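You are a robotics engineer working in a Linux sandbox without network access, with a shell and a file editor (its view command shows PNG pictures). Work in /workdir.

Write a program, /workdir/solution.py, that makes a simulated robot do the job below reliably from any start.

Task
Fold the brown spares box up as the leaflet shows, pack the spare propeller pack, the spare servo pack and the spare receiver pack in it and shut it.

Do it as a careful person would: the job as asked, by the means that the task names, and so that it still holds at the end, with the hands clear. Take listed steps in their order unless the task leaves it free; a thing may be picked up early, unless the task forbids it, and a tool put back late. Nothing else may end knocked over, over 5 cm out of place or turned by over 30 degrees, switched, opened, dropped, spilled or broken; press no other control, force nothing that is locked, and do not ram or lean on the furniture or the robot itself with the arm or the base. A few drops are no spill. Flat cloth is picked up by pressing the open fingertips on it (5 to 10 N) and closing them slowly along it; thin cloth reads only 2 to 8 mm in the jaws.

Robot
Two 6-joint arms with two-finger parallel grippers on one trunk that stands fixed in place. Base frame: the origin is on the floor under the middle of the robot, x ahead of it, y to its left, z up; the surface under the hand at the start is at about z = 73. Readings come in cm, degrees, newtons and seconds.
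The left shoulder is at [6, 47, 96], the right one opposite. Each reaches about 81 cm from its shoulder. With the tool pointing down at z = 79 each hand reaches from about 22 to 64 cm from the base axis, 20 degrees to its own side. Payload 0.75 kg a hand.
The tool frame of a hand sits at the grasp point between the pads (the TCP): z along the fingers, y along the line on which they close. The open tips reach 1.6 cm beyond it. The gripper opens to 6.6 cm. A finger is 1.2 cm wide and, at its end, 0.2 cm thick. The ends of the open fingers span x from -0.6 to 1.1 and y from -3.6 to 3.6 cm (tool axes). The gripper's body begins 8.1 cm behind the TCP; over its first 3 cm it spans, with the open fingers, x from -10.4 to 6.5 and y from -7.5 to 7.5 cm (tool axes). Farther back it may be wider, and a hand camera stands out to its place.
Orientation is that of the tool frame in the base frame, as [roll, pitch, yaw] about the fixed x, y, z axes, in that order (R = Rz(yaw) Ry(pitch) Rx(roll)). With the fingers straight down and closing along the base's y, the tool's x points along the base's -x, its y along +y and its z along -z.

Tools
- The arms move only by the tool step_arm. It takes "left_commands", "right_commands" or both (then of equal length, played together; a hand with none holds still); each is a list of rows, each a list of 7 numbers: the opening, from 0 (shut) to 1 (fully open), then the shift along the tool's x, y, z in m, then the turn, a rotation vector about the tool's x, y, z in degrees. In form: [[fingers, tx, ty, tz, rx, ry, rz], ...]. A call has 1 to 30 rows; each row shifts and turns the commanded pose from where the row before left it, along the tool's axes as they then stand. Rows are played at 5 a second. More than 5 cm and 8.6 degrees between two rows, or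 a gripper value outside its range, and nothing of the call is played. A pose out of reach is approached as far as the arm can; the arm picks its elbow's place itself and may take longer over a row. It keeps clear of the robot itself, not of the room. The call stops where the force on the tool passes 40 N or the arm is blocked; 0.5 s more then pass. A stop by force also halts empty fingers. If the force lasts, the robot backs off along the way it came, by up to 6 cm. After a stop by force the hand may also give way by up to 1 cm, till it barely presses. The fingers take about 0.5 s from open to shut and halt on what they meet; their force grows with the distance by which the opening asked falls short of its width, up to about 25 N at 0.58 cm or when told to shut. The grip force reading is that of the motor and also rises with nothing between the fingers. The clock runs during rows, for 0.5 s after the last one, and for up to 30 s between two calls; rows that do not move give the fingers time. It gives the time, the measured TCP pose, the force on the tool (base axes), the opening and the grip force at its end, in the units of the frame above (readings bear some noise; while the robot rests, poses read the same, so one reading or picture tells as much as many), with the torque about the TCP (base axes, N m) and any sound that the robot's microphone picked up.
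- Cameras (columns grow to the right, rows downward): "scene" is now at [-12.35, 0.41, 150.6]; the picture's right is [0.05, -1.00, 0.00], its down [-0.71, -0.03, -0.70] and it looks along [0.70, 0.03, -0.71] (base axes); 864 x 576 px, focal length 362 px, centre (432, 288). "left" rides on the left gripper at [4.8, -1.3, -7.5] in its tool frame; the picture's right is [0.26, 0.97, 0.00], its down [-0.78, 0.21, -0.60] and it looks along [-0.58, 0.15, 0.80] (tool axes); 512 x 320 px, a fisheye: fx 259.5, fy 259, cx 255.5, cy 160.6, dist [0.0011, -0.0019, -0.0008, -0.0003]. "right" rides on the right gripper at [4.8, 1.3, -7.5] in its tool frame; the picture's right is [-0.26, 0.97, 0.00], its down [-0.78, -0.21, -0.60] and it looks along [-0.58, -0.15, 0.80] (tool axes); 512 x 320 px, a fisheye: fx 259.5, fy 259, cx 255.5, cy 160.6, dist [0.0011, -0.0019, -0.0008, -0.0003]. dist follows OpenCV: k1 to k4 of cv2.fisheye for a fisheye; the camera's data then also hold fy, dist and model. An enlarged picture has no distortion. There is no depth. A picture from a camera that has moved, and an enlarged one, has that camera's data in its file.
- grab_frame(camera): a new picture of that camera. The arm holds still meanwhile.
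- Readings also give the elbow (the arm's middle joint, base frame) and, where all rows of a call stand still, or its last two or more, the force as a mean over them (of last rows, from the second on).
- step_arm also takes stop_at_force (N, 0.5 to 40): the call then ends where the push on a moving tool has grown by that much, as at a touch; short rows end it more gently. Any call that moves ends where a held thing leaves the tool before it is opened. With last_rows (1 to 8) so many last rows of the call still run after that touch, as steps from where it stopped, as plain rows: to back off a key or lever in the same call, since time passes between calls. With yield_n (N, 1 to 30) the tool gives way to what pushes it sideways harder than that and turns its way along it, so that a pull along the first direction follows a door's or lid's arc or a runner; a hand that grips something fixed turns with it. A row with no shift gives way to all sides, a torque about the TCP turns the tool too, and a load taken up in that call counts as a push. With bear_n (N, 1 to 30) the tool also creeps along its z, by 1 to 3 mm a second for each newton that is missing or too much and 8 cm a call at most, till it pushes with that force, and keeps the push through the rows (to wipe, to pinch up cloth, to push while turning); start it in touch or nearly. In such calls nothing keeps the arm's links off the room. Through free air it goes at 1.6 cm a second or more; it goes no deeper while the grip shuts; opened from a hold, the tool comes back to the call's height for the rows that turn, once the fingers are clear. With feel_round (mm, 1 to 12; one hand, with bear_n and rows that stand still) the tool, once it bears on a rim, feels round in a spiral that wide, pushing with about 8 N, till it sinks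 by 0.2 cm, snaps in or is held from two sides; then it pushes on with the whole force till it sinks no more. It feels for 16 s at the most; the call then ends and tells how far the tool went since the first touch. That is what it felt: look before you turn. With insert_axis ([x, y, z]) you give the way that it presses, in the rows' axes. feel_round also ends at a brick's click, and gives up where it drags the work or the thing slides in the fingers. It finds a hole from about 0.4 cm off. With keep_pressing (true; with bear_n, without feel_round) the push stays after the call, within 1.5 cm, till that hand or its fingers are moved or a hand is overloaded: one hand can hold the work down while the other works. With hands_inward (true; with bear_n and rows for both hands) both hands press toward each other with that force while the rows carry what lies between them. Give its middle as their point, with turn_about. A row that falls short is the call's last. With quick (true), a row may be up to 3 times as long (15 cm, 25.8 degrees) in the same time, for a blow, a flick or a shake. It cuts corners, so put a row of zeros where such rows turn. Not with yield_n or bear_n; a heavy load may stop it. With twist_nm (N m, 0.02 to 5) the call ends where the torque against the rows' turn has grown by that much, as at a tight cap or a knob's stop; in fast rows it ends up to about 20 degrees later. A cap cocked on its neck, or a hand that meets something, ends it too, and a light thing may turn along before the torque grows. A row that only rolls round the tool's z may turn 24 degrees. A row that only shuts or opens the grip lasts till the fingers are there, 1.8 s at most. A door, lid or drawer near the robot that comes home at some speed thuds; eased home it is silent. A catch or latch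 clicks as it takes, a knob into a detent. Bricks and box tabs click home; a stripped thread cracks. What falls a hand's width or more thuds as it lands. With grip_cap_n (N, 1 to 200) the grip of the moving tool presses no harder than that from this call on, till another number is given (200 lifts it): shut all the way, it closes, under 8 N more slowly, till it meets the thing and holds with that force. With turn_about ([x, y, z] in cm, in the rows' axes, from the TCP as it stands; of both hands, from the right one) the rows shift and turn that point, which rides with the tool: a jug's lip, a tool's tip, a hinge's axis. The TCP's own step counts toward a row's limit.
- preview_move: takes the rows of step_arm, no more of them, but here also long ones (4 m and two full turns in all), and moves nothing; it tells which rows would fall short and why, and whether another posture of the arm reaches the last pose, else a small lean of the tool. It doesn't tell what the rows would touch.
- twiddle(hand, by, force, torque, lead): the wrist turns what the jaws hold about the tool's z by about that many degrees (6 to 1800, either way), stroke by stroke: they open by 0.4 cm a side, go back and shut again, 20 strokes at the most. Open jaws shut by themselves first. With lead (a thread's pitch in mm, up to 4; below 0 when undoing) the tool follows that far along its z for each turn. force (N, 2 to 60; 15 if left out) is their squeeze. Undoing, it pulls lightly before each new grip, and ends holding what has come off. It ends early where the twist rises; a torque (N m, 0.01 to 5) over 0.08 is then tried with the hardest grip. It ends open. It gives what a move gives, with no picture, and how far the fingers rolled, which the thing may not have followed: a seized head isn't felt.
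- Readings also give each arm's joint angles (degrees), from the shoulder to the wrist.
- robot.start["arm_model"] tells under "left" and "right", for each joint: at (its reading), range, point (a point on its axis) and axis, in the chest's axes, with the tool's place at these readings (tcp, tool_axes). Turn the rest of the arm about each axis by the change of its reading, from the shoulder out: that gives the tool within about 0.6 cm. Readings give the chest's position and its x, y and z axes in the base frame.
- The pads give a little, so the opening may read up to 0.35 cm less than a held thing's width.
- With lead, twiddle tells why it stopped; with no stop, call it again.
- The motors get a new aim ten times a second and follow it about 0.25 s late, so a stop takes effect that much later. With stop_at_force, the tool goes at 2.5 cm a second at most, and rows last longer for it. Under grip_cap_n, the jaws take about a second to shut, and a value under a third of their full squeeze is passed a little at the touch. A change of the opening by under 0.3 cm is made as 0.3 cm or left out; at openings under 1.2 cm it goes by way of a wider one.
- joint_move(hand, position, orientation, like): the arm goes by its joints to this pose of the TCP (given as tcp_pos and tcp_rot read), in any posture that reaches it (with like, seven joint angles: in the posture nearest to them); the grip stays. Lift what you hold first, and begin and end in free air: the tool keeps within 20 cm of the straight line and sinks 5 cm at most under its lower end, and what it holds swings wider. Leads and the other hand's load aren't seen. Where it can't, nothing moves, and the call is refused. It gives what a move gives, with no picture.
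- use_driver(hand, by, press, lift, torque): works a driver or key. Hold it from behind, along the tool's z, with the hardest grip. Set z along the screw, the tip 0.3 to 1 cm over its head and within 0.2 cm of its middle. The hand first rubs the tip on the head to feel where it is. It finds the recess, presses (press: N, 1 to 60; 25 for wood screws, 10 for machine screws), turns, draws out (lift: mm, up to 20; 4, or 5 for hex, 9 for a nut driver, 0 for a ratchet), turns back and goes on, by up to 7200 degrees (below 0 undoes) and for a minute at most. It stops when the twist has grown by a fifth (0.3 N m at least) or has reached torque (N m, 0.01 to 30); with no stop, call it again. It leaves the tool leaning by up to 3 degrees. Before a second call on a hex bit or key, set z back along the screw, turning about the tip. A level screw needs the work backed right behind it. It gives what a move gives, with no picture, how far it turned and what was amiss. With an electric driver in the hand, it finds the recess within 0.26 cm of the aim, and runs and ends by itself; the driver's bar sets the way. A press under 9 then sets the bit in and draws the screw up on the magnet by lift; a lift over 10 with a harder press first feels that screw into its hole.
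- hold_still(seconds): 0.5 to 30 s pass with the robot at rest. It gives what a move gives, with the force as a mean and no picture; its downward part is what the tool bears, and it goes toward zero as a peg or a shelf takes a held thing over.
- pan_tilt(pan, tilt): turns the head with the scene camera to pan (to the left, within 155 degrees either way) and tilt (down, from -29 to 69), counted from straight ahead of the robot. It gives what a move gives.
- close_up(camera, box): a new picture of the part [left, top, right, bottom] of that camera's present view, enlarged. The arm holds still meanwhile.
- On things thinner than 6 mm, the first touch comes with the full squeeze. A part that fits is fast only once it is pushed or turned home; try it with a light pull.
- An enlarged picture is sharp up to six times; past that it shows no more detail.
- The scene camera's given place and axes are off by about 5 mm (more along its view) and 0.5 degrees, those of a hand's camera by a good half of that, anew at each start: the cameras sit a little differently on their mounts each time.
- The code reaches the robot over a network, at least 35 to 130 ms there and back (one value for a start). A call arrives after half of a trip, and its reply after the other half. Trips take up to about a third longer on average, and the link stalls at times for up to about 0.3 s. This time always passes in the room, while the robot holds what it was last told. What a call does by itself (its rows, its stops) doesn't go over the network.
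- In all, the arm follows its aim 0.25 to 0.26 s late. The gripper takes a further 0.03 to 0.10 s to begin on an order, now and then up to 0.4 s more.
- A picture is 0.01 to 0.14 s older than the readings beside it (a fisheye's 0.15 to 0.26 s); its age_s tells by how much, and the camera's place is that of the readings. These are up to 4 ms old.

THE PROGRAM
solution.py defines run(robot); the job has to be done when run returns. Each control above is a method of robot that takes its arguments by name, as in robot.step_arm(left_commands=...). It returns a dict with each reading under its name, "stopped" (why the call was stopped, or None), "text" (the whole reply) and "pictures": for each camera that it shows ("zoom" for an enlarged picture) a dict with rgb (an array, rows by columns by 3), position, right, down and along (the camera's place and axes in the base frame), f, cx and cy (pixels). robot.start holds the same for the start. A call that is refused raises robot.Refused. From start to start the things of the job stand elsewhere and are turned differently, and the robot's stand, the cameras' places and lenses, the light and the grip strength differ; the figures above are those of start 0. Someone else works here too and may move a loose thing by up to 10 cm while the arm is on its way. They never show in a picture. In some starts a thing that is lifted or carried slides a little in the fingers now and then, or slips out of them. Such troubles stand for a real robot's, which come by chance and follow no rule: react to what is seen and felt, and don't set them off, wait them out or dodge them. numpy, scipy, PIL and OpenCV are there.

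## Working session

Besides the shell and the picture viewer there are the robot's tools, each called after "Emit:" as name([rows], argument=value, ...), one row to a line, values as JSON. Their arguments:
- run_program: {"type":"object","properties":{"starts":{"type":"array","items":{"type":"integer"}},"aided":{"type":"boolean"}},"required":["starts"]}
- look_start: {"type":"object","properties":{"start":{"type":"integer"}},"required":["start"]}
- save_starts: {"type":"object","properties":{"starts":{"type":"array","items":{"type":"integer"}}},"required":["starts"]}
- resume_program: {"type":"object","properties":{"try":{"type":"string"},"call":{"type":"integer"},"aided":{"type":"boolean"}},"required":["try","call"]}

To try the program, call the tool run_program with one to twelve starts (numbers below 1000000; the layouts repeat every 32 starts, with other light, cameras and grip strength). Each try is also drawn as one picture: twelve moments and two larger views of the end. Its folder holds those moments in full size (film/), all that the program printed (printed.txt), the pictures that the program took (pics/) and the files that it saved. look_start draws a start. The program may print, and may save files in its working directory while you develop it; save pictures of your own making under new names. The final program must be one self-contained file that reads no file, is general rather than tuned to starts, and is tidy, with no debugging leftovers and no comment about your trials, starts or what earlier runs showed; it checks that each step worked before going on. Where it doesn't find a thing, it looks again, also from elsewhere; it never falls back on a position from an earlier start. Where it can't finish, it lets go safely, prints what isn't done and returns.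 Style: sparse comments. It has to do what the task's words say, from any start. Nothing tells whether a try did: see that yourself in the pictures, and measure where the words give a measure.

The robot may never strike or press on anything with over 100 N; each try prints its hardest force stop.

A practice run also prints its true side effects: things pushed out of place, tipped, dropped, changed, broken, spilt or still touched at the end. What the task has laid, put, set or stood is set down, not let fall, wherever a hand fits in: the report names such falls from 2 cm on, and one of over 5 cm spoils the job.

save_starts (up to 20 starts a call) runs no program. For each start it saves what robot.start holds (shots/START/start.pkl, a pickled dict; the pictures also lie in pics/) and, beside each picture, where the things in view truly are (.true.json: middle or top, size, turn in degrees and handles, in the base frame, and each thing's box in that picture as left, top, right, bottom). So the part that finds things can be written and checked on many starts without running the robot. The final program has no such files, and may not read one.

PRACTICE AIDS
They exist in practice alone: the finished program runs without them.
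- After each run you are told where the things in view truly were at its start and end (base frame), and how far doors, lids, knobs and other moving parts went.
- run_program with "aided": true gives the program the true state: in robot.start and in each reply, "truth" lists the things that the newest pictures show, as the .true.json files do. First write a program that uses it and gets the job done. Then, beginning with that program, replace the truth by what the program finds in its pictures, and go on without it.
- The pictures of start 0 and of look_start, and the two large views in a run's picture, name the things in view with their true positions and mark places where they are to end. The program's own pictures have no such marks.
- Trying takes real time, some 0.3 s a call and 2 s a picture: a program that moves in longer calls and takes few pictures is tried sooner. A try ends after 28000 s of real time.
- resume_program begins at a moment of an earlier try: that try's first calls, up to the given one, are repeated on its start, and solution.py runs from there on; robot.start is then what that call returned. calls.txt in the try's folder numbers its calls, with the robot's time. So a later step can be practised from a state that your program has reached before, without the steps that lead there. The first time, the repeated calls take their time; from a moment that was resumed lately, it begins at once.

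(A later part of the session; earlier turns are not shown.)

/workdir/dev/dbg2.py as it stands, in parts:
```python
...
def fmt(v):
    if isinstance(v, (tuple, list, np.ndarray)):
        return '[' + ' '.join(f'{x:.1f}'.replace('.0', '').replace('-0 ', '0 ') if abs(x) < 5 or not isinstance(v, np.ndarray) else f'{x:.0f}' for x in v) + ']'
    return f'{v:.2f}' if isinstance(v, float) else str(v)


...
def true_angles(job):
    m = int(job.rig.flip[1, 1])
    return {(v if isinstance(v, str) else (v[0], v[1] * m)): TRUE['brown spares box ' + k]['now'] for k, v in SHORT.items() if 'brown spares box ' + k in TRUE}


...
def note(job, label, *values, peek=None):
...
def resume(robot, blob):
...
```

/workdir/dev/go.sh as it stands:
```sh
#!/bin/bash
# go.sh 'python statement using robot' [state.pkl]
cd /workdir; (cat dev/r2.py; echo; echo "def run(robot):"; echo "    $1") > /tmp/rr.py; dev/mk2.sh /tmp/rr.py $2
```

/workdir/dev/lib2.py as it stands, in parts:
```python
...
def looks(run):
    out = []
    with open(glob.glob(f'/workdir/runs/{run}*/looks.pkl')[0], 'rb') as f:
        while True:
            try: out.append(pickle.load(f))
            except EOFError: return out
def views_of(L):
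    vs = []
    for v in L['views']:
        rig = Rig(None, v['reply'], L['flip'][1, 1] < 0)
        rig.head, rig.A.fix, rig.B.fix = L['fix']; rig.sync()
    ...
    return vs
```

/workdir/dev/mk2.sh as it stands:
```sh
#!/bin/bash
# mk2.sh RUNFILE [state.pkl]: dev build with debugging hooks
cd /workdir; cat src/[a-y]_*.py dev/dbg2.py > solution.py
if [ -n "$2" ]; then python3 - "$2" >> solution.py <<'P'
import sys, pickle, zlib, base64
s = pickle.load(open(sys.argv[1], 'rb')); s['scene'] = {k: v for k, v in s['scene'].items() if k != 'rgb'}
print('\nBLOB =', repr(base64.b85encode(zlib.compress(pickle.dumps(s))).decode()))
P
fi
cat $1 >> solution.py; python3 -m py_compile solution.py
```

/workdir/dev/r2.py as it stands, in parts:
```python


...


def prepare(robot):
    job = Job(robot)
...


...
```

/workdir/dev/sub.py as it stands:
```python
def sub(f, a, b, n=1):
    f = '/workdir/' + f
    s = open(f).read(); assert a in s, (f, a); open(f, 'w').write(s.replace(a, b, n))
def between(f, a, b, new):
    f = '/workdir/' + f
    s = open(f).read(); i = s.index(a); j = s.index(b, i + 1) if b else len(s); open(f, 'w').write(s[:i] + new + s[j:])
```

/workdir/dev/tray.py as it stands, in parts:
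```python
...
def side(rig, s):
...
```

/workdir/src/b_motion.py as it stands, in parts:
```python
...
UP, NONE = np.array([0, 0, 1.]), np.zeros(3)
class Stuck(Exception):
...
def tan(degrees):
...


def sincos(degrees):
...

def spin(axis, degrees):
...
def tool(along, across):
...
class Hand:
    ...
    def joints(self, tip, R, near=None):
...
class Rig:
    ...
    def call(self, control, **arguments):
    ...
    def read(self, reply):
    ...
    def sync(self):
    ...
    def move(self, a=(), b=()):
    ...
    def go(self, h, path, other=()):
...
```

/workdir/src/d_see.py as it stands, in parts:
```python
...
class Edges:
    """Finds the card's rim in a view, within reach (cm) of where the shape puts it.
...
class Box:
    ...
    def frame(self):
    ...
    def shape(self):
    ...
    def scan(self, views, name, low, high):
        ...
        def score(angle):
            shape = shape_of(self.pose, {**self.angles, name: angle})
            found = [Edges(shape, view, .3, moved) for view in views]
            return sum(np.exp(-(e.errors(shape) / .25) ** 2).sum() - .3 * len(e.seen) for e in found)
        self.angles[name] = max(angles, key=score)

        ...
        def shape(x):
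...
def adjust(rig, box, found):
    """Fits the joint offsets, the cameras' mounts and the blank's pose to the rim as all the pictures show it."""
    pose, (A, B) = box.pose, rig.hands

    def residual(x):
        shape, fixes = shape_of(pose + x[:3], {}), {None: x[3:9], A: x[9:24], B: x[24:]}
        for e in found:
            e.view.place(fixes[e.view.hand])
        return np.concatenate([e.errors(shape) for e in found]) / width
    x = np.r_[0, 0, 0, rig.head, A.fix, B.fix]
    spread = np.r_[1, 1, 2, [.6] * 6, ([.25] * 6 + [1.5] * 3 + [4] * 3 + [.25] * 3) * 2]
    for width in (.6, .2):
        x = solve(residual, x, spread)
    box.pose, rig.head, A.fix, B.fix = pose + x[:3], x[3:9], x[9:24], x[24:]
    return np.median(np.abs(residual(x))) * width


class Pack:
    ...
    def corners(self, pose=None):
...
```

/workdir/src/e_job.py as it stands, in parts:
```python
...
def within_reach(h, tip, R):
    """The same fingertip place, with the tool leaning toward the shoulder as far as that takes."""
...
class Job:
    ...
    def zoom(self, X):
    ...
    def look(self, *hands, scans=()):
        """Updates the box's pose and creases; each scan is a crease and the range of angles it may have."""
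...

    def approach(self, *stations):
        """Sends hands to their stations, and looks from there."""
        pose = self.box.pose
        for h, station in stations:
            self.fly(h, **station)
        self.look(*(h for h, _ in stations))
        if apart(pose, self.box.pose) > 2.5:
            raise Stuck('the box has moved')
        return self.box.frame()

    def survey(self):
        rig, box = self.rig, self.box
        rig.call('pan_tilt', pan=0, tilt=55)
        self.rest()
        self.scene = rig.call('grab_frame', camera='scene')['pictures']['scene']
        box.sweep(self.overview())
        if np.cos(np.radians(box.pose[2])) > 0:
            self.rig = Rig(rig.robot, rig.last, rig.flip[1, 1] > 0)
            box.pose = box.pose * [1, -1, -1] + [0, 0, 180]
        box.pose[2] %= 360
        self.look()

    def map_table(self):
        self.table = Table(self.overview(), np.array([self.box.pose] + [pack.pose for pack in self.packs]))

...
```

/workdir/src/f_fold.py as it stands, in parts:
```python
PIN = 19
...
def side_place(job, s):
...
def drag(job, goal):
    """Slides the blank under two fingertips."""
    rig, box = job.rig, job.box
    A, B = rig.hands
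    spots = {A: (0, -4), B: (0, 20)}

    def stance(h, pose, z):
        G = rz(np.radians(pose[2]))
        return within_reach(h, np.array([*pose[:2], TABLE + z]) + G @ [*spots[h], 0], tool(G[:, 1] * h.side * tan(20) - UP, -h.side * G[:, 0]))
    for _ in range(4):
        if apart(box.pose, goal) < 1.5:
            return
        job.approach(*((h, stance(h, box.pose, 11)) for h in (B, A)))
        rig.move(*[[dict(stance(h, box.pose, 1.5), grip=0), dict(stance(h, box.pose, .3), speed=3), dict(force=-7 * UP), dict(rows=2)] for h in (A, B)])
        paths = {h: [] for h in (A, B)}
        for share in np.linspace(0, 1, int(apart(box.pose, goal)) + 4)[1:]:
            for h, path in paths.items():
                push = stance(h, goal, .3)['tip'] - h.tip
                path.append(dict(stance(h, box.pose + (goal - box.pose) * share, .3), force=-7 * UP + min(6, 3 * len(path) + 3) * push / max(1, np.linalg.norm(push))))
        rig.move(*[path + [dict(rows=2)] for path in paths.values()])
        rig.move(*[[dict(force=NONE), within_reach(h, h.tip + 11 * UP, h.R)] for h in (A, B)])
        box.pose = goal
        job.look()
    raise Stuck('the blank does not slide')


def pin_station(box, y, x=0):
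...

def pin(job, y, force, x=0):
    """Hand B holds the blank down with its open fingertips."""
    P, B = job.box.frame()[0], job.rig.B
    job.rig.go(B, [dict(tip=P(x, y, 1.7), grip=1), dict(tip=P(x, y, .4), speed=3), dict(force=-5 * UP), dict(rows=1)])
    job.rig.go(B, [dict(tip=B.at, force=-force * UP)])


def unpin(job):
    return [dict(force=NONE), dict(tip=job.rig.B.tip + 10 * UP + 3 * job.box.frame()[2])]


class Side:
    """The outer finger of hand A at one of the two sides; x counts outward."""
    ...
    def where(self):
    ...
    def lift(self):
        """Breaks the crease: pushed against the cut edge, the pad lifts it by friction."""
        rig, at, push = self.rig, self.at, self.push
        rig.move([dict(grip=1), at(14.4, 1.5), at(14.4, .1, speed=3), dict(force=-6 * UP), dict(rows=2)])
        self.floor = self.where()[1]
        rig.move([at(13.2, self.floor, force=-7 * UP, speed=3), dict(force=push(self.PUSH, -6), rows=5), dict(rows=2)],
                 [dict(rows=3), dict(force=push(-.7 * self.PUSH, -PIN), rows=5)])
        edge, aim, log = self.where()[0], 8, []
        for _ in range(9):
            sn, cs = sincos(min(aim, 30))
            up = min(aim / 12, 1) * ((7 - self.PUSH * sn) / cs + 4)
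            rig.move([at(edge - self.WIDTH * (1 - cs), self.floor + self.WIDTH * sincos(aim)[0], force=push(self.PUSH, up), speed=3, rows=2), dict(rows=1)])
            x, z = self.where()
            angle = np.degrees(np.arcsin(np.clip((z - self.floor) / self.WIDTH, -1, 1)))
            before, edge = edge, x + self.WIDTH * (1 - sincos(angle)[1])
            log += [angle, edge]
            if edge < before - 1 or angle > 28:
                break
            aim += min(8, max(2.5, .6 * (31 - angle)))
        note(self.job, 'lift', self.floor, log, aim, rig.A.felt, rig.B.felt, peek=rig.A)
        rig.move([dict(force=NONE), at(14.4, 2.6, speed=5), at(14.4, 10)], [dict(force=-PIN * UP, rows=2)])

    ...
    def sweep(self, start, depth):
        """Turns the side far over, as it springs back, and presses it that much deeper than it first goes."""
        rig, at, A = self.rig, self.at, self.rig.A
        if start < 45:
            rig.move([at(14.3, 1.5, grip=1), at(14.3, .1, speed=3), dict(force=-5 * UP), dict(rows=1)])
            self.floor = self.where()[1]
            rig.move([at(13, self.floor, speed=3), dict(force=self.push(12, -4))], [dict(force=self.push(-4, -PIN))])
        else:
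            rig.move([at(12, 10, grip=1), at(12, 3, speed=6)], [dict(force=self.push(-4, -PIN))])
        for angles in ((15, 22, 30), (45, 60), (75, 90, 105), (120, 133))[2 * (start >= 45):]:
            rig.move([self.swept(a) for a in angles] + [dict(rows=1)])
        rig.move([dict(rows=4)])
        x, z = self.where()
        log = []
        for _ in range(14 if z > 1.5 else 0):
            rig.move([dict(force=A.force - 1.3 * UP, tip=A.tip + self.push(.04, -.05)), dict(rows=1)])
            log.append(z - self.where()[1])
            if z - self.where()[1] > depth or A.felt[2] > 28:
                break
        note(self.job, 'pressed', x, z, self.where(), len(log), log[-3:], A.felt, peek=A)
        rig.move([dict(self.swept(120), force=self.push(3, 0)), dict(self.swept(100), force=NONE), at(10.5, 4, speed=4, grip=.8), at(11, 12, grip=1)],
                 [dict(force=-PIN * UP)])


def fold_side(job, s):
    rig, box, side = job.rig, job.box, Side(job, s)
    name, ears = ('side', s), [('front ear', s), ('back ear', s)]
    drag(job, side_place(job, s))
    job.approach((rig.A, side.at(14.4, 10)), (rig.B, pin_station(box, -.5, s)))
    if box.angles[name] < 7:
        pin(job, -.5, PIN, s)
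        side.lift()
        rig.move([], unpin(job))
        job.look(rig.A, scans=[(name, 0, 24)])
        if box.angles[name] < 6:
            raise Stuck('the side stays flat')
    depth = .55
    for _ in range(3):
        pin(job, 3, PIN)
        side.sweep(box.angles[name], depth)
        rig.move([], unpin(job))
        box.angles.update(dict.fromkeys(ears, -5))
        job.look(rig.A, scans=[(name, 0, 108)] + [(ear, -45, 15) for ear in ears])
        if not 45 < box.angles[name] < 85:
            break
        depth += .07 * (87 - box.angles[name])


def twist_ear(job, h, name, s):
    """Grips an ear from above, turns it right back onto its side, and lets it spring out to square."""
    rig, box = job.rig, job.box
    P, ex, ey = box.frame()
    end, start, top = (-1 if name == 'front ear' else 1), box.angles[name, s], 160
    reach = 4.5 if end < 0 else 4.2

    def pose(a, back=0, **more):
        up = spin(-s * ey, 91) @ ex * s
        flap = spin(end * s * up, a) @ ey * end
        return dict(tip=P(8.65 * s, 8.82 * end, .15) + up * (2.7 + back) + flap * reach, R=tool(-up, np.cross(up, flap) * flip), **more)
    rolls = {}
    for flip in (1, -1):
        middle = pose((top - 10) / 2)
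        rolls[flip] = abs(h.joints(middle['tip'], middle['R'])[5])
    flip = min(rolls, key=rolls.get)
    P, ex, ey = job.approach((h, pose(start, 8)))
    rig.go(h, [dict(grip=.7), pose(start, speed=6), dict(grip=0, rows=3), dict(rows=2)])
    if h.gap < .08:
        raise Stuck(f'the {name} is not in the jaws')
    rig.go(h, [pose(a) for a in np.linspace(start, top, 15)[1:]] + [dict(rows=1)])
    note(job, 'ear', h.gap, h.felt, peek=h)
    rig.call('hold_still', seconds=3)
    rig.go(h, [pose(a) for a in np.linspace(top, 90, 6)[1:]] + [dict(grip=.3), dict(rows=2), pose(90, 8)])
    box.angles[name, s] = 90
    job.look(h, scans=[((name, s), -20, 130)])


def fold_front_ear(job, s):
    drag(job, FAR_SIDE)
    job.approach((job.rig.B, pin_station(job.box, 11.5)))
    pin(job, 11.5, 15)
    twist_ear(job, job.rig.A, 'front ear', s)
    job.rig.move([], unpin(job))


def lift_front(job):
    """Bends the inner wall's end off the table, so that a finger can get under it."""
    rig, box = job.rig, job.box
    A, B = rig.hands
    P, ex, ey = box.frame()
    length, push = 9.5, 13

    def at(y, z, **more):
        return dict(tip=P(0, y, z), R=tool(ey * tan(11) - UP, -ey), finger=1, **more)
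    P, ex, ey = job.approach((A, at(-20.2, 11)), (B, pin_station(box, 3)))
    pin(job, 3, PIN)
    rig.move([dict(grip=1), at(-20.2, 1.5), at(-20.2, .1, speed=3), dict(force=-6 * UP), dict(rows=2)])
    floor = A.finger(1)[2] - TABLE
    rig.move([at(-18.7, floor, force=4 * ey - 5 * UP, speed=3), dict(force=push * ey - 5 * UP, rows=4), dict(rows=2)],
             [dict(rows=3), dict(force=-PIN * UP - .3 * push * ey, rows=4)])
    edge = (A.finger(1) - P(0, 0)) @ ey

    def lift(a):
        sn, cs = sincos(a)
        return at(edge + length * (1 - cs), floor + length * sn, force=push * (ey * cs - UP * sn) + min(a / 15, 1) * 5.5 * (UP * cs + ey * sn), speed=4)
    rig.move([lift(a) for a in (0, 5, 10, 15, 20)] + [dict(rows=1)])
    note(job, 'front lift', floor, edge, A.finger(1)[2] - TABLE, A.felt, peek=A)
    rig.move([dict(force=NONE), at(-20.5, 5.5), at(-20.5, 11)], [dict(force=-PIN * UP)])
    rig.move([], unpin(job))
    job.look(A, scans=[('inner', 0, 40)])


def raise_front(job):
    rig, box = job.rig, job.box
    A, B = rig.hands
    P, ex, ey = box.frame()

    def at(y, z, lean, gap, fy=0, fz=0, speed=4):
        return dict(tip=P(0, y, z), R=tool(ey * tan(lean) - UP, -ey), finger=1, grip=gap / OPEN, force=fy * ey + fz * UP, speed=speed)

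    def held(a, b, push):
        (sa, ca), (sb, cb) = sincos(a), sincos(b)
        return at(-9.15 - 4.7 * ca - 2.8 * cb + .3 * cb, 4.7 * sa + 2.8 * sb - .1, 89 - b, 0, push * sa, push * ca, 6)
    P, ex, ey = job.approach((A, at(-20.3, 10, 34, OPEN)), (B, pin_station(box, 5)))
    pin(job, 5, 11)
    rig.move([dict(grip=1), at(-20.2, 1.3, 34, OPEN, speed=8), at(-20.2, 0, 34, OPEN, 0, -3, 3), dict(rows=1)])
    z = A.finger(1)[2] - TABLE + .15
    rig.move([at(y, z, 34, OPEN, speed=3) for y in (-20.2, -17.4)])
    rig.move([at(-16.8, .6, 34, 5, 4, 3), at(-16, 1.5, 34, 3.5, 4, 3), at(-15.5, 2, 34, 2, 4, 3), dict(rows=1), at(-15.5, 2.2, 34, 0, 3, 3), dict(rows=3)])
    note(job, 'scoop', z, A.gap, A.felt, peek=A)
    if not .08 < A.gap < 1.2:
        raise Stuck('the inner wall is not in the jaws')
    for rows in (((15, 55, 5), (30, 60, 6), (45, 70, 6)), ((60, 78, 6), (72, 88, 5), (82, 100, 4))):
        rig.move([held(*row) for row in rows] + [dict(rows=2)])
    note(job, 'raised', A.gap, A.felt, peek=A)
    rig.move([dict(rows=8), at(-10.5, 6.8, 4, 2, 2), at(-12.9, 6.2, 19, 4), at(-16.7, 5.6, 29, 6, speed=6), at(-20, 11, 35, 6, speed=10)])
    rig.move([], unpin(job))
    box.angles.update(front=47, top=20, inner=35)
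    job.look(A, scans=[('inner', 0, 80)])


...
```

View /tmp/m.png

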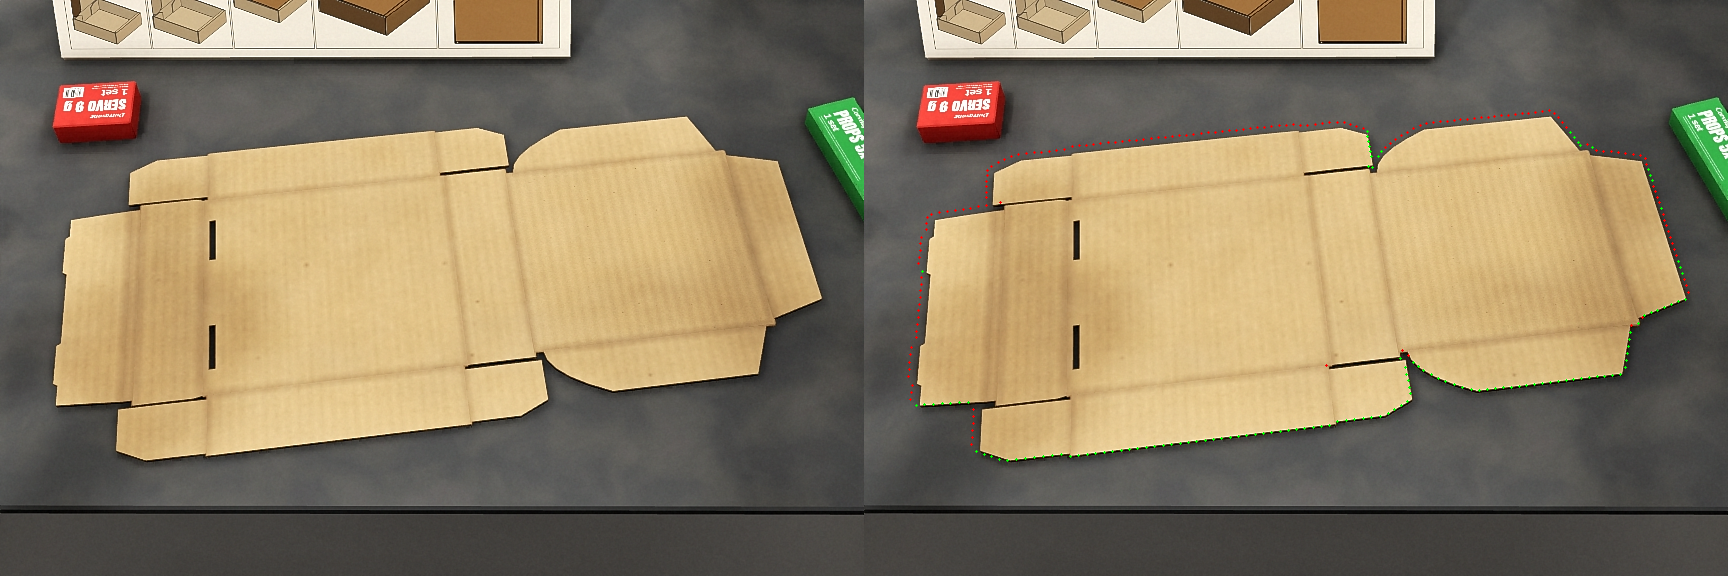

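```bash
cd /workdir
python3 - <<'P'
exec(open('/workdir/dev/sub.py').read())
sub('src/d_see.py', "spread = np.r_[1, 1, 2, [.6] * 6,", "spread = np.r_[1, 1, 2, .6, .6, 1.5, [.6] * 3,")
sub('src/d_see.py', "- .3 * len(e.seen) for e in found)\n", "- .3 * len(e.seen) for e in found) - abs(angle - self.angles[name]) / 30\n")
sub('src/e_job.py', """        box.pose[2] %= 360
        self.look()
""", """        box.pose[2] %= 360
        view = self.zoom(np.vstack(corners(box.shape())))
        for reach in (2, 1, .5):
            adjust(self.rig, box, [Edges(box.shape(), view, reach)])
""")
sub('src/f_fold.py', '''def pin(job, y, force, x=0):
    """Hand B holds the blank down with its open fingertips."""''', '''def pin(job, y, force, x=0, grip=1):
    """Hand B holds the blank down with its fingertips."""''')
sub('src/f_fold.py', "dict(tip=P(x, y, 1.7), grip=1)", "dict(tip=P(x, y, 1.7), grip=grip)")
sub('src/f_fold.py', "dict(tip=job.rig.B.tip + 10 * UP + 3 * job.box.frame()[2])]", "dict(tip=job.rig.B.tip + 7 * UP + 2 * job.box.frame()[2]), dict(tip=job.rig.B.tip + 11 * UP + 5 * job.box.frame()[2], grip=1)]")
sub('src/f_fold.py', "pin(job, 3, PIN)\n        side.sweep", "pin(job, 3, PIN, grip=0)\n        side.sweep")
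sub('src/f_fold.py', "or angle > 28:", "or angle > 27:")
sub('src/f_fold.py', "range(14 if z > 1.5 else 0)", "range(15 if z > 1.5 else 0)")
sub('src/f_fold.py', "depth = .55", "depth = .6")
sub('src/f_fold.py', "depth += .07 * (87", "depth += .03 * (87")
sub('src/f_fold.py', "def approach_dummy", "") if 0 else None
between('src/f_fold.py', 'def twist_ear(', 'def fold_front_ear(', '''def twist_ear(job, h, name, s):
    """Grips an ear from above, turns it right back onto its side, and lets it spring out to square."""
    rig, box, ear = job.rig, job.box, (name, s)
    P, ex, ey = box.frame()
    end, reach = (-1, 4.5) if name == 'front ear' else (1, 4.2)

    def pose(a, back=0, **more):
        up = spin(-s * ey, 91) @ ex * s
        flap = spin(end * s * up, a) @ ey * end
        return dict(tip=P(8.65 * s, 8.82 * end, .15) + up * (2.7 + back) + flap * reach, R=tool(-up, np.cross(up, flap) * flip), **more)

    def stroke():
        """The angles that the wrist's roll allows."""
        angles = np.linspace(box.angles[ear], 160, 17)
        rolls = [abs(h.joints(w['tip'], w['R'])[5]) for w in map(pose, angles)]
        return angles[np.maximum.accumulate(rolls) < 2.95]
    lengths = {}
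    for flip in (1, -1):
        lengths[flip] = len(stroke())
    flip = max(lengths, key=lengths.get)
    P, ex, ey = job.approach((h, pose(box.angles[ear], 8)), scans=[(ear, -45, 120)])
    angles = stroke()
    if len(angles) < 6:
        raise Stuck(f'the wrist cannot turn the {name}')
    rig.go(h, [pose(angles[0], 4, grip=.7), pose(angles[0], speed=6), dict(grip=0, rows=3), dict(rows=2)])
    if h.gap < .08:
        raise Stuck(f'the {name} is not in the jaws')
    rig.go(h, [pose(a) for a in angles[1:]] + [dict(rows=1)])
    note(job, 'ear', h.gap, h.felt, angles[[0, -1]], peek=h)
    rig.call('hold_still', seconds=3)
    rest = box.angles[ear] = angles[0] + (angles[-1] - angles[0]) / 2 if angles[-1] < 120 else angles[-1] - 70
    rig.go(h, [pose(a) for a in np.linspace(angles[-1], rest, 6)[1:]] + [dict(grip=.3), dict(rows=2), pose(rest, 4), pose(rest, 8, grip=1)])
    job.look(h, scans=[(ear, -20, 130)])


''')
sub('src/e_job.py', "def approach(self, *stations):", "def approach(self, *stations, scans=()):")
sub('src/e_job.py', "self.look(*(h for h, _ in stations))", "self.look(*(h for h, _ in stations), scans=scans)")
sub('src/f_fold.py', "    job.look(A, scans=[('inner', 0, 40)])", "    box.angles.update(top=10, inner=2)\n    job.look(A, scans=[('top', 0, 30)])")
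sub('src/f_fold.py', "box.angles.update(front=47, top=20, inner=35)\n    job.look(A, scans=[('inner', 0, 80)])", "box.angles.update(front=45, top=15, inner=3)\n    job.look(A, scans=[('front', 0, 70)])")
sub('src/f_fold.py', "rig.move(*[[dict(force=NONE), within_reach(h, h.tip + 11 * UP, h.R)] for h in (A, B)])", "rig.move(*[[dict(force=NONE), within_reach(h, h.tip + 4 * UP, h.R), dict(within_reach(h, h.tip + 11 * UP, h.R), grip=1)] for h in (A, B)])")
P
dev/go.sh 'steps_from(prepare(robot), 0)'
```

```text
(no output)
```

Emit:
run_program(starts=[15,17], aided=true)

```text
start 15: the program ran to its end; ended at 257 s after 179 calls; force stops 0; side effects: none; picture: runs/063_start15/film.png
truly, at the start (base frame, cm): brown spares box middle [41.1, 14.0, 73.1], turned -172.0 degrees; spare propeller pack middle [50.9, -26.5, 73.9], turned -162.0 degrees; brown spares box inside top [41.2, 13.8, 73.3], turned -172.0 degrees; spare servo pack middle [56.9, 33.7, 74.0], turned 95.0 degrees; spare receiver pack middle [44.8, 43.8, 74.0], turned 141.0 degrees; brown spares box right back ear middle [31.8, 1.1, 73.1], turned to 0.0 degrees (shut 90.0, open 0.0); brown spares box right lid wing middle [34.3, -10.0, 73.1], turned to 0.0 degrees (shut 90.0, open 0.0); brown spares box right side middle [30.2, 12.4, 73.1], turned to 0.0 degrees (shut 90.0, open 0.0); brown spares box back wall middle [42.7, 2.5, 73.1], turned to -0.0 degrees (shut 90.0, open 0.0); brown spares box lid middle [44.2, -8.4, 73.1], turned to 0.0 degrees (shut 90.0, open 0.0); brown spares box inner wall middle [38.8, 30.7, 73.1], turned to 0.0 degrees (shut 90.0, open 0.0); brown spares box wall top middle [39.2, 28.0, 73.1], turned to -0.0 degrees (shut 90.0, open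 0.0); brown spares box right front ear middle [28.6, 24.1, 73.1], turned to -0.0 degrees (shut 90.0, open 0.0); brown spares box front wall middle [39.6, 25.4, 73.1], turned to -0.0 degrees (shut 90.0, open 0.0); brown spares box lid flap middle [45.7, -18.8, 73.1], turned to 0.0 degrees (shut 90.0, open 0.0); brown spares box left back ear middle [53.6, 4.1, 73.1], turned to 0.0 degrees (shut 90.0, open 0.0)
truly, at the end (base frame, cm): brown spares box middle [37.2, 2.1, 73.1], turned -179.0 degrees; spare propeller pack middle [58.0, -29.2, 73.9], turned -135.0 degrees; brown spares box inside top [37.2, 2.0, 73.3], turned -179.0 degrees; spare servo pack middle [56.9, 33.7, 74.0], turned 95.0 degrees; spare receiver pack middle [44.8, 43.8, 74.0], turned 141.0 degrees; brown spares box left side middle [48.2, 2.3, 73.2], turned to 2.3 degrees (shut 90.0, open 0.0); brown spares box left front ear middle [48.1, 14.0, 73.2], turned to 0.0 degrees (shut 90.0, open 0.0); brown spares box back wall middle [37.3, -9.4, 73.1], turned to 0.0 degrees (shut 90.0, open 0.0); brown spares box right side middle [28.4, 2.0, 75.5], turned to 87.1 degrees (shut 90.0, open 0.0); brown spares box right back ear middle [27.7, -9.3, 75.4], turned to -18.4 degrees (shut 90.0, open 0.0); brown spares box left back ear middle [48.3, -9.2, 73.3], turned to 0.8 degrees (shut 90.0, open 0.0); brown spares box front wall middle [37.1, 13.7, 73.2], turned to 0.2 degrees (shut 90.0, open 0.0); brown spares box wall top middle [37.0, 16.4, 73.2], turned to 0.0 degrees (shut 90.0, open 0.0); brown spares box inner wall middle [37.0, 19.0, 73.2], turned to 0.0 degrees (shut 90.0, open 0.0); brown spares box lid middle [37.5, -20.4, 73.1], turned to -0.0 degrees (shut 90.0, open 0.0); brown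 spares box right front ear middle [27.4, 13.6, 75.5], turned to -18.3 degrees (shut 90.0, open 0.0)
truly, parts that move: brown spares box right back ear turns from 90 (shut) to 0 (open) degrees: 0 at the start, -39.1 to 0.2 on the way, -18.4 at the end; brown spares box right lid wing turns from 90 (shut) to 0 (open) degrees: 0 at the start, 0 to 0.5 on the way, 0.5 at the end; brown spares box right side turns from 90 (shut) to 0 (open) degrees: 0 at the start, 0 to 149.8 on the way, 87.1 at the end; brown spares box back wall turns from 90 (shut) to 0 (open) degrees: -0 at the start, -0 to 0.2 on the way, 0 at the end; brown spares box lid turns from 90 (shut) to 0 (open) degrees: 0 at the start, -0.2 to 0 on the way, -0 at the end; brown spares box inner wall turns from 90 (shut) to 0 (open) degrees: 0 at the start, 0 to 0 on the way, 0 at the end; brown spares box wall top turns from 90 (shut) to 0 (open) degrees: -0 at the start, -0 to -0 on the way, 0 at the end; brown spares box right front ear turns from 90 (shut) to 0 (open) degrees: -0 at the start, -39.1 to -0 on the way, -18.3 at the end
 7 look 42.1,14.5,188 e[1 0.5 -0.1] q0.95 
 66 look 41.4,13.7,188 e[0.3 -0.3 -0.4] q0.96 
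cal True [-0.1 0 -0.2 -1.1 -0.7 -0.7] [0.6 -0.4 -0.1 -1.7 0.8 3.6]
table 23.5 51.0 -37.5 64.5 ['[57 34 94]', '[45 44 142]', '[51 -27 18]']
 76 grip propeller 3.80 [-0.5 0.4 3.2] 
 78 set 3.80 [0.2 1.4 5] [0 -0.2 -0.1] 
== parked @82
 91 look 43.1,6.7,183 e[0.2 -0.3 -0.2] q0.95 
 100 look 43.5,5.9,180 e[0.2 -0.3 0] q0.96 
 114 lift 0.00 [6.1 13.1 16.2 13 24.4 13 29.2 12.9] 27.97 [-21 6 -0.3] [9 -7 22] rs=30
 118 look 43.9,6.2,179 e[0.1 -0.3 -0] q0.96 rs=10
 140 pressed 6.36 2.11 [5.8 1.5] 12 [0.6 0.6 0.6] [-6 1.2 25] rs=150 rfe=-39 rbe=-39
 144 look 44.5,6.1,176 e[0.1 -0.3 -0.6] q0.78 rs=88 rfe=-18 rbe=-18(-2)
== 0 fold_side @144
 153 look 38.4,2.9,178 e[0.1 -0.3 -0] q0.74 
 162 look 37.1,2.3,179 e[0.1 -0.3 -0.8] q0.74 
 174 lift 0.07 [7.9 12.9 19.5 7.1] 16 [6 -8 -2.6] [-7 2.1 15] 
 178 look 37.3,1.9,180 e[0.1 -0.2 -0.6] q0.78 ls=2
STUCK fold_side the side stays flat

start 17: the program ran to its end; ended at 162 s after 111 calls; force stops 1, the hardest at 40 N; side effects: none; picture: runs/063_start17/film.png
truly, at the start (base frame, cm): brown spares box middle [34.9, -1.7, 73.1], turned -172.0 degrees; spare propeller pack middle [54.8, -49.2, 73.9], turned -14.0 degrees; brown spares box inside top [34.9, -1.9, 73.3], turned -172.0 degrees; spare servo pack middle [27.7, 23.3, 74.0], turned -120.0 degrees; spare receiver pack middle [50.0, 26.5, 74.0], turned -169.0 degrees; brown spares box back wall middle [36.4, -13.1, 73.1], turned to -0.0 degrees (shut 90.0, open 0.0); brown spares box right back ear middle [25.5, -14.5, 73.1], turned to 0.0 degrees (shut 90.0, open 0.0); brown spares box lid middle [37.8, -24.0, 73.1], turned to 0.0 degrees (shut 90.0, open 0.0); brown spares box right lid wing middle [27.9, -25.7, 73.1], turned to 0.0 degrees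 (shut 90.0, open 0.0); brown spares box right side middle [23.9, -3.2, 73.1], turned to 0.0 degrees (shut 90.0, open 0.0); brown spares box left back ear middle [47.3, -11.6, 73.1], turned to 0.0 degrees (shut 90.0, open 0.0); brown spares box wall top middle [33.0, 12.4, 73.1], turned to -0.0 degrees (shut 90.0, open 0.0); brown spares box front wall middle [33.3, 9.7, 73.1], turned to -0.0 degrees (shut 90.0, open 0.0); brown spares box inner wall middle [32.6, 15.0, 73.1], turned to 0.0 degrees (shut 90.0, open 0.0); brown spares box left lid wing middle [47.8, -23.0, 73.1], turned to 0.0 degrees (shut 90.0, open 0.0); brown spares box left side middle [45.8, -0.3, 73.1], turned to 0.0 degrees (shut 90.0, open 0.0)
truly, at the end (base frame, cm): brown spares box middle [44.1, 3.3, 73.1], turned 179.0 degrees; spare propeller pack middle [54.8, -49.2, 73.9], turned -14.0 degrees; brown spares box inside top [44.1, 3.2, 73.3], turned 179.0 degrees; spare servo pack middle [28.2, 27.2, 74.0], turned -1.0 degrees; spare receiver pack middle [50.0, 26.5, 74.0], turned -169.0 degrees; brown spares box right side middle [33.1, 3.4, 73.2], turned to 0.2 degrees (shut 90.0, open 0.0); brown spares box right front ear middle [33.2, 15.2, 73.2], turned to 0.1 degrees (shut 90.0, open 0.0); brown spares box back wall middle [44.0, -8.2, 73.2], turned to 0.0 degrees (shut 90.0, open 0.0); brown spares box front wall middle [44.2, 14.9, 73.2], turned to 0.3 degrees (shut 90.0, open 0.0); brown spares box left side middle [55.1, 3.2, 73.2], turned to 0.3 degrees (shut 90.0, open 0.0); brown spares box right back ear middle [33.0, -8.0, 73.2], turned to 0.5 degrees (shut 90.0, open 0.0); brown spares box wall top middle [44.2, 17.6, 73.2], turned to -0.0 degrees (shut 90.0, open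 0.0); brown spares box inner wall middle [44.3, 20.2, 73.2], turned to -0.0 degrees (shut 90.0, open 0.0); brown spares box left back ear middle [55.0, -8.2, 73.2], turned to 0.5 degrees (shut 90.0, open 0.0); brown spares box left front ear middle [55.2, 15.0, 73.2], turned to 0.4 degrees (shut 90.0, open 0.0); brown spares box lid middle [43.9, -19.2, 73.2], turned to -0.0 degrees (shut 90.0, open 0.0)
truly, parts that move: brown spares box back wall turns from 90 (shut) to 0 (open) degrees: -0 at the start, -0 to 0.1 on the way, 0 at the end; brown spares box right back ear turns from 90 (shut) to 0 (open) degrees: 0 at the start, 0 to 0.5 on the way, 0.5 at the end; brown spares box lid turns from 90 (shut) to 0 (open) degrees: 0 at the start, -0.1 to 0 on the way, -0 at the end; brown spares box right lid wing turns from 90 (shut) to 0 (open) degrees: 0 at the start, 0 to 0.4 on the way, 0.4 at the end; brown spares box right side turns from 90 (shut) to 0 (open) degrees: 0 at the start, 0 to 6.7 on the way, 0.2 at the end; brown spares box left back ear turns from 90 (shut) to 0 (open) degrees: 0 at the start, 0 to 0.5 on the way, 0.5 at the end; brown spares box wall top turns from 90 (shut) to 0 (open) degrees: -0 at the start, -0 to -0 on the way, -0 at the end; brown spares box front wall turns from 90 (shut) to 0 (open) degrees: -0 at the start, -0 to 0.3 on the way, 0.3 at the end
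 7 look 36.0,-2.3,187 e[1.1 -0.6 -0.9] q0.81 
 66 look 34.5,-1.8,188 e[-0.4 -0.1 -0.1] q0.82 
cal True [0.6 0.1 0 -0.8 1.8 1.4] [0.2 -0.1 0.4 -1.2 0.3 -0.7]
table 23.0 31.5 -57.5 62.0 ['[27 23 62]', '[50 27 11]', '[55 -49 -13]']
 76 grip servo 4.30 [0.1 0.5 3.9] 
 78 set 4.29 [-2.1 1.6 12] [-0.2 0.1 0.1] 
== parked @81
 90 look 42.7,2.4,182 e[-0.2 -0 -0.2] q0.94 
 99 look 43.5,3.1,181 e[-0.3 -0 0.5] q0.95 
  >>110 stopped in row 3 (right hand): the force on the tool passed its limit at 40 N (the readings are from after the
STUCK fold_side stopped in row 3 (right hand): the force on the tool passed its limit at 40 N (the readings are from after the stop); the commanded pose is now the measured one
```

```bash
cd /workdir; python3 - <<'P'
exec(open('/workdir/dev/sub.py').read())
sub('src/f_fold.py', "            log += [angle, edge]\n", "            log += [angle, edge]\n            note(self.job, ' ', aim, angle, edge, rig.A.felt, rig.B.felt, (rig.A.at - rig.A.tip) * 10, (rig.B.at - rig.B.tip) * 10, peek=rig.A)\n")
sub('src/f_fold.py', "        edge, aim, log = self.where()[0], 8, []\n", "        edge, aim, log = self.where()[0], 8, []\n        note(self.job, 'edge', self.floor, self.where(), rig.A.felt, rig.B.felt, (rig.A.at - rig.A.tip) * 10, (rig.B.at - rig.B.tip) * 10, peek=rig.A)\n")
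P
dev/go.sh 'steps_from(resume(robot, BLOB), 1, 1)' runs/063_start15/state_144.pkl
```

```text
(no output)
```

Emit:
resume_program(try="063_start15", call=144, aided=true)

```text
start 15: the program ran to its end; ended at 256 s after 36 calls; force stops 0; side effects: none; picture: runs/064_start15/film.png
truly, at the start (base frame, cm): brown spares box middle [41.1, 14.0, 73.1], turned -172.0 degrees; spare propeller pack middle [50.9, -26.5, 73.9], turned -162.0 degrees; brown spares box inside top [41.2, 13.8, 73.3], turned -172.0 degrees; spare servo pack middle [56.9, 33.7, 74.0], turned 95.0 degrees; spare receiver pack middle [44.8, 43.8, 74.0], turned 141.0 degrees; brown spares box right back ear middle [31.8, 1.1, 73.1], turned to 0.0 degrees (shut 90.0, open 0.0); brown spares box right lid wing middle [34.3, -10.0, 73.1], turned to 0.0 degrees (shut 90.0, open 0.0); brown spares box right side middle [30.2, 12.4, 73.1], turned to 0.0 degrees (shut 90.0, open 0.0); brown spares box back wall middle [42.7, 2.5, 73.1], turned to -0.0 degrees (shut 90.0, open 0.0); brown spares box lid middle [44.2, -8.4, 73.1], turned to 0.0 degrees (shut 90.0, open 0.0); brown spares box inner wall middle [38.8, 30.7, 73.1], turned to 0.0 degrees (shut 90.0, open 0.0); brown spares box wall top middle [39.2, 28.0, 73.1], turned to -0.0 degrees (shut 90.0, open 0.0); brown spares box right front ear middle [28.6, 24.1, 73.1], turned to -0.0 degrees (shut 90.0, open 0.0); brown spares box front wall middle [39.6, 25.4, 73.1], turned to -0.0 degrees (shut 90.0, open 0.0); brown spares box lid flap middle [45.7, -18.8, 73.1], turned to 0.0 degrees (shut 90.0, open 0.0); brown spares box left back ear middle [53.6, 4.1, 73.1], turned to 0.0 degrees (shut 90.0,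 open 0.0)
truly, at the end (base frame, cm): brown spares box middle [37.5, 2.1, 73.2], turned -179.0 degrees; spare propeller pack middle [57.9, -29.1, 73.9], turned -135.0 degrees; brown spares box inside top [37.5, 1.9, 73.3], turned -179.0 degrees; spare servo pack middle [56.9, 33.7, 74.0], turned 95.0 degrees; spare receiver pack middle [44.8, 43.8, 74.0], turned 141.0 degrees; brown spares box left side middle [48.5, 2.2, 73.2], turned to 0.3 degrees (shut 90.0, open 0.0); brown spares box left front ear middle [48.4, 13.9, 73.2], turned to 0.0 degrees (shut 90.0, open 0.0); brown spares box back wall middle [37.6, -9.5, 73.2], turned to -0.0 degrees (shut 90.0, open 0.0); brown spares box right side middle [28.8, 2.0, 75.5], turned to 87.3 degrees (shut 90.0, open 0.0); brown spares box right back ear middle [28.0, -9.4, 75.5], turned to -19.2 degrees (shut 90.0, open 0.0); brown spares box front wall middle [37.4, 13.6, 73.2], turned to 0.1 degrees (shut 90.0, open 0.0); brown spares box left back ear middle [48.6, -9.3, 73.2], turned to 0.5 degrees (shut 90.0, open 0.0); brown spares box wall top middle [37.4, 16.3, 73.2], turned to -0.0 degrees (shut 90.0, open 0.0); brown spares box inner wall middle [37.3, 18.9, 73.2], turned to -0.0 degrees (shut 90.0, open 0.0); brown spares box lid middle [37.8, -20.5, 73.1], turned to 0.0 degrees (shut 90.0, open 0.0); brown spares box right front ear middle [27.7, 13.5, 75.5], turned to -19.1 degrees (shut 90.0, open 0.0)
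truly, parts that move: brown spares box right back ear turns from 90 (shut) to 0 (open) degrees: 0 at the start, -40.5 to 0.2 on the way, -19.2 at the end; brown spares box right lid wing turns from 90 (shut) to 0 (open) degrees: 0 at the start, 0 to 0.4 on the way, 0.4 at the end; brown spares box right side turns from 90 (shut) to 0 (open) degrees: 0 at the start, 0 to 150.2 on the way, 87.3 at the end; brown spares box back wall turns from 90 (shut) to 0 (open) degrees: -0 at the start, -0 to 0.2 on the way, -0 at the end; brown spares box lid turns from 90 (shut) to 0 (open) degrees: 0 at the start, -0.2 to 0 on the way, 0 at the end; brown spares box inner wall turns from 90 (shut) to 0 (open) degrees: 0 at the start, 0 to 0 on the way, -0 at the end; brown spares box wall top turns from 90 (shut) to 0 (open) degrees: -0 at the start, -0 to -0 on the way, -0 at the end; brown spares box right front ear turns from 90 (shut) to 0 (open) degrees: -0 at the start, -40.6 to -0 on the way, -19.1 at the end
 149 look 44.5,6.1,176 e[0.2 -0.3 -0.5] q0.87 rs=88 rfe=-19 rbe=-19
 153 look 38.6,3.0,178 e[0.2 -0.3 -0.2] q0.75 
 162 look 37.2,2.4,179 e[0.1 -0.2 -0.8] q0.75 
 172 edge 0.09 [13.2 0.1] [15 3.7 2.5] [-13 -0 19] [-0.4 4 -0.1] [4.7 -1.4 0.4] 
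 174   8 10.39 7.24 [6 -7 -1.8] [-7 1.7 15] [-60 -42 3.5] [20 -11 0.5] 
 175 lift 0.09 [10.4 7.2] 8 [6 -7 -1.8] [-7 1.7 15] 
 179 look 37.6,1.8,180 e[0.1 -0.3 -0.7] q0.79 ls=0
STUCK fold_side the side stays flat
```

```bash
cd /workdir; ls runs/064_start15/pics | grep png | tail -8; python3 - <<'P'
import glob, cv2, numpy as np
f = sorted(glob.glob('/workdir/runs/064_start15/pics/*left.png'))[-3]
im = cv2.imread(f); print(f)
cv2.imwrite('/tmp/m.png', np.hstack([cv2.resize(im, None, fx=2, fy=2, interpolation=cv2.INTER_CUBIC), cv2.resize(im[70:150,130:230], None, fx=8, fy=8, interpolation=cv2.INTER_CUBIC)]))
P
```

```text
197_left.png
198_right.png
204_left.png
206_left.png
207_left.png
210_zoom.png
211_left.png
212_zoom.png
/workdir/runs/064_start15/pics/206_left.png
```

View /tmp/m.png

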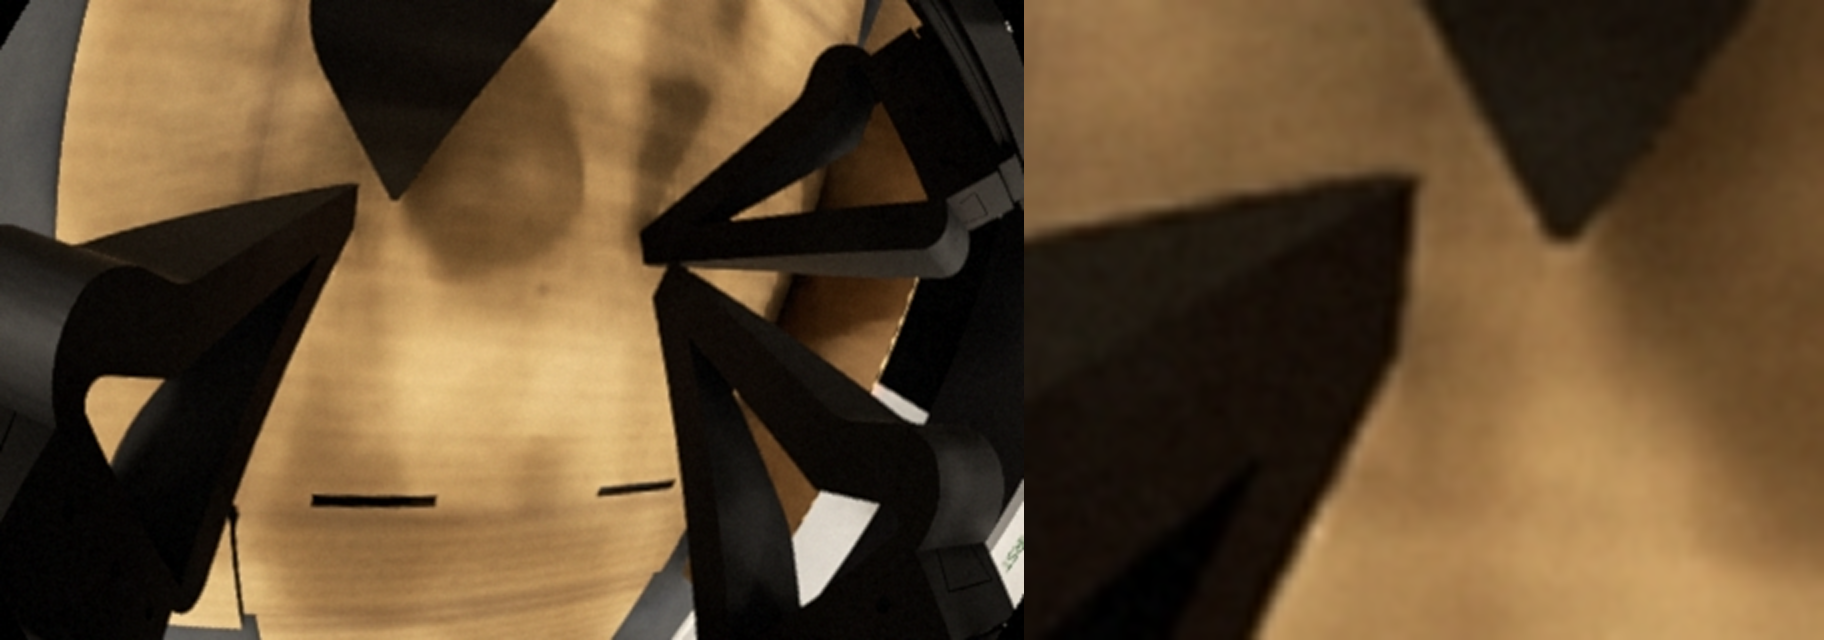

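```bash
cd /workdir; python3 - <<'P'
import glob, cv2, numpy as np
im = cv2.imread('/workdir/runs/064_start15/pics/204_left.png')
im = np.clip((im/255.)**.6*255,0,255).astype(np.uint8)
cv2.imwrite('/tmp/m.png', np.hstack([cv2.resize(im, None, fx=1.5, fy=1.5, interpolation=cv2.INTER_CUBIC), cv2.resize(im[75:135,140:215], None, fx=8, fy=8, interpolation=cv2.INTER_CUBIC)]))
P
```

```text
(no output)
```

View /tmp/m.png

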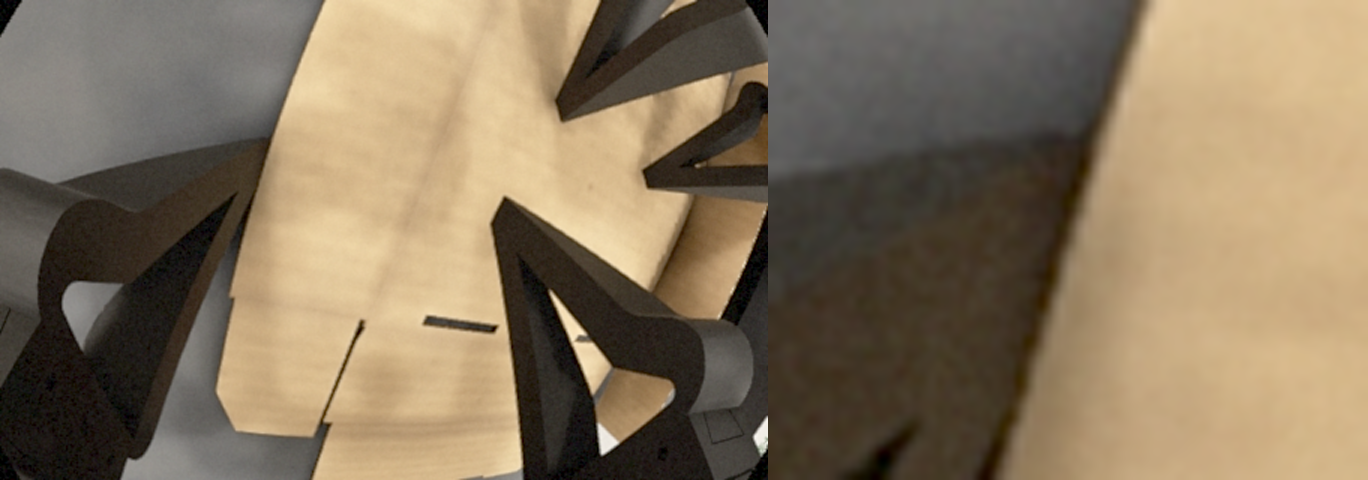

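```bash
cd /workdir; cat > /tmp/x1.py <<'P'
def trial(job, side, H, down, lx, ly, bias, aim=10, slow=2, y=-4.5):
    rig, s = job.rig, side.s
    A, B = rig.hands
    def at(x, z, **more):
        P, ex, ey = job.box.frame()
        return dict(tip=P(s * x, y, z), R=tool(-s * ex * tan(lx) + ey * tan(ly) - UP, ex - s * ey * tan(bias)), finger=s, **more)
    side.at = at
    push = side.push
    rig.move([at(14.4, 1.5, grip=1), at(14.4, .1, speed=3), dict(force=-down * UP), dict(rows=2)])
    floor = side.where()[1]
    rig.move([at(13.2, floor, force=-(down + 1) * UP, speed=3), dict(force=push(H, -down), rows=5), dict(rows=2)], [dict(rows=3), dict(force=push(-.55 * H, -PIN), rows=5)])
    e0 = side.where(); f0 = A.felt; d0 = (A.at - A.tip) * 10
    sn, cs = sincos(aim)
    rig.move([at(e0[0] - 4.75 * (1 - cs), floor + 4.75 * sn, force=push(H, 5), speed=3, rows=slow), dict(rows=1)])
    e1 = side.where()
    rig.call('grab_frame', camera=A.name)
    print(H, down, lx, ly, bias, slow, f'| floor {floor:.2f} edge {e0[0]:.2f} {e0[1]:.2f}', fmt(f0), fmt(d0), f'-> {e1[0]:.2f} {e1[1]:.2f}', fmt(A.felt), fmt(B.felt), round(true_angles(job)['side', s], 1))
    rig.move([dict(force=NONE), at(14.6, 2.6, speed=5), at(14.6, 5)], [dict(force=-PIN * UP, rows=2)])
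    job.look()

def run(robot):
    job = resume(robot, BLOB)
    s = -1
    rig, box, side = job.rig, job.box, Side(job, s)
    drag(job, side_place(job, s))
    job.approach((rig.A, side.at(14.4, 10)), (rig.B, pin_station(box, -.5, s)))
    pin(job, -.5, PIN, s)
    for args in ((17, 12, 12, 20, 13), (12, 12, 12, 20, 13), (8, 12, 12, 20, 13), (12, 6, 12, 20, 13), (12, 12, 3, 20, 13), (12, 12, 12, 20, 25), (12, 12, 12, 20, 0), (12, 12, 12, 12, 13)):
        try:
            trial(job, side, *args)
        except Stuck as e:
            print(args, e); rig.sync(); rig.move([dict(tip=rig.A.tip + 4 * UP)], [dict(force=-PIN * UP)])
P
cat dev/r2.py /tmp/x1.py > /tmp/rr.py; dev/mk2.sh /tmp/rr.py runs/063_start15/state_144.pkl
```

```text
(no output)
```

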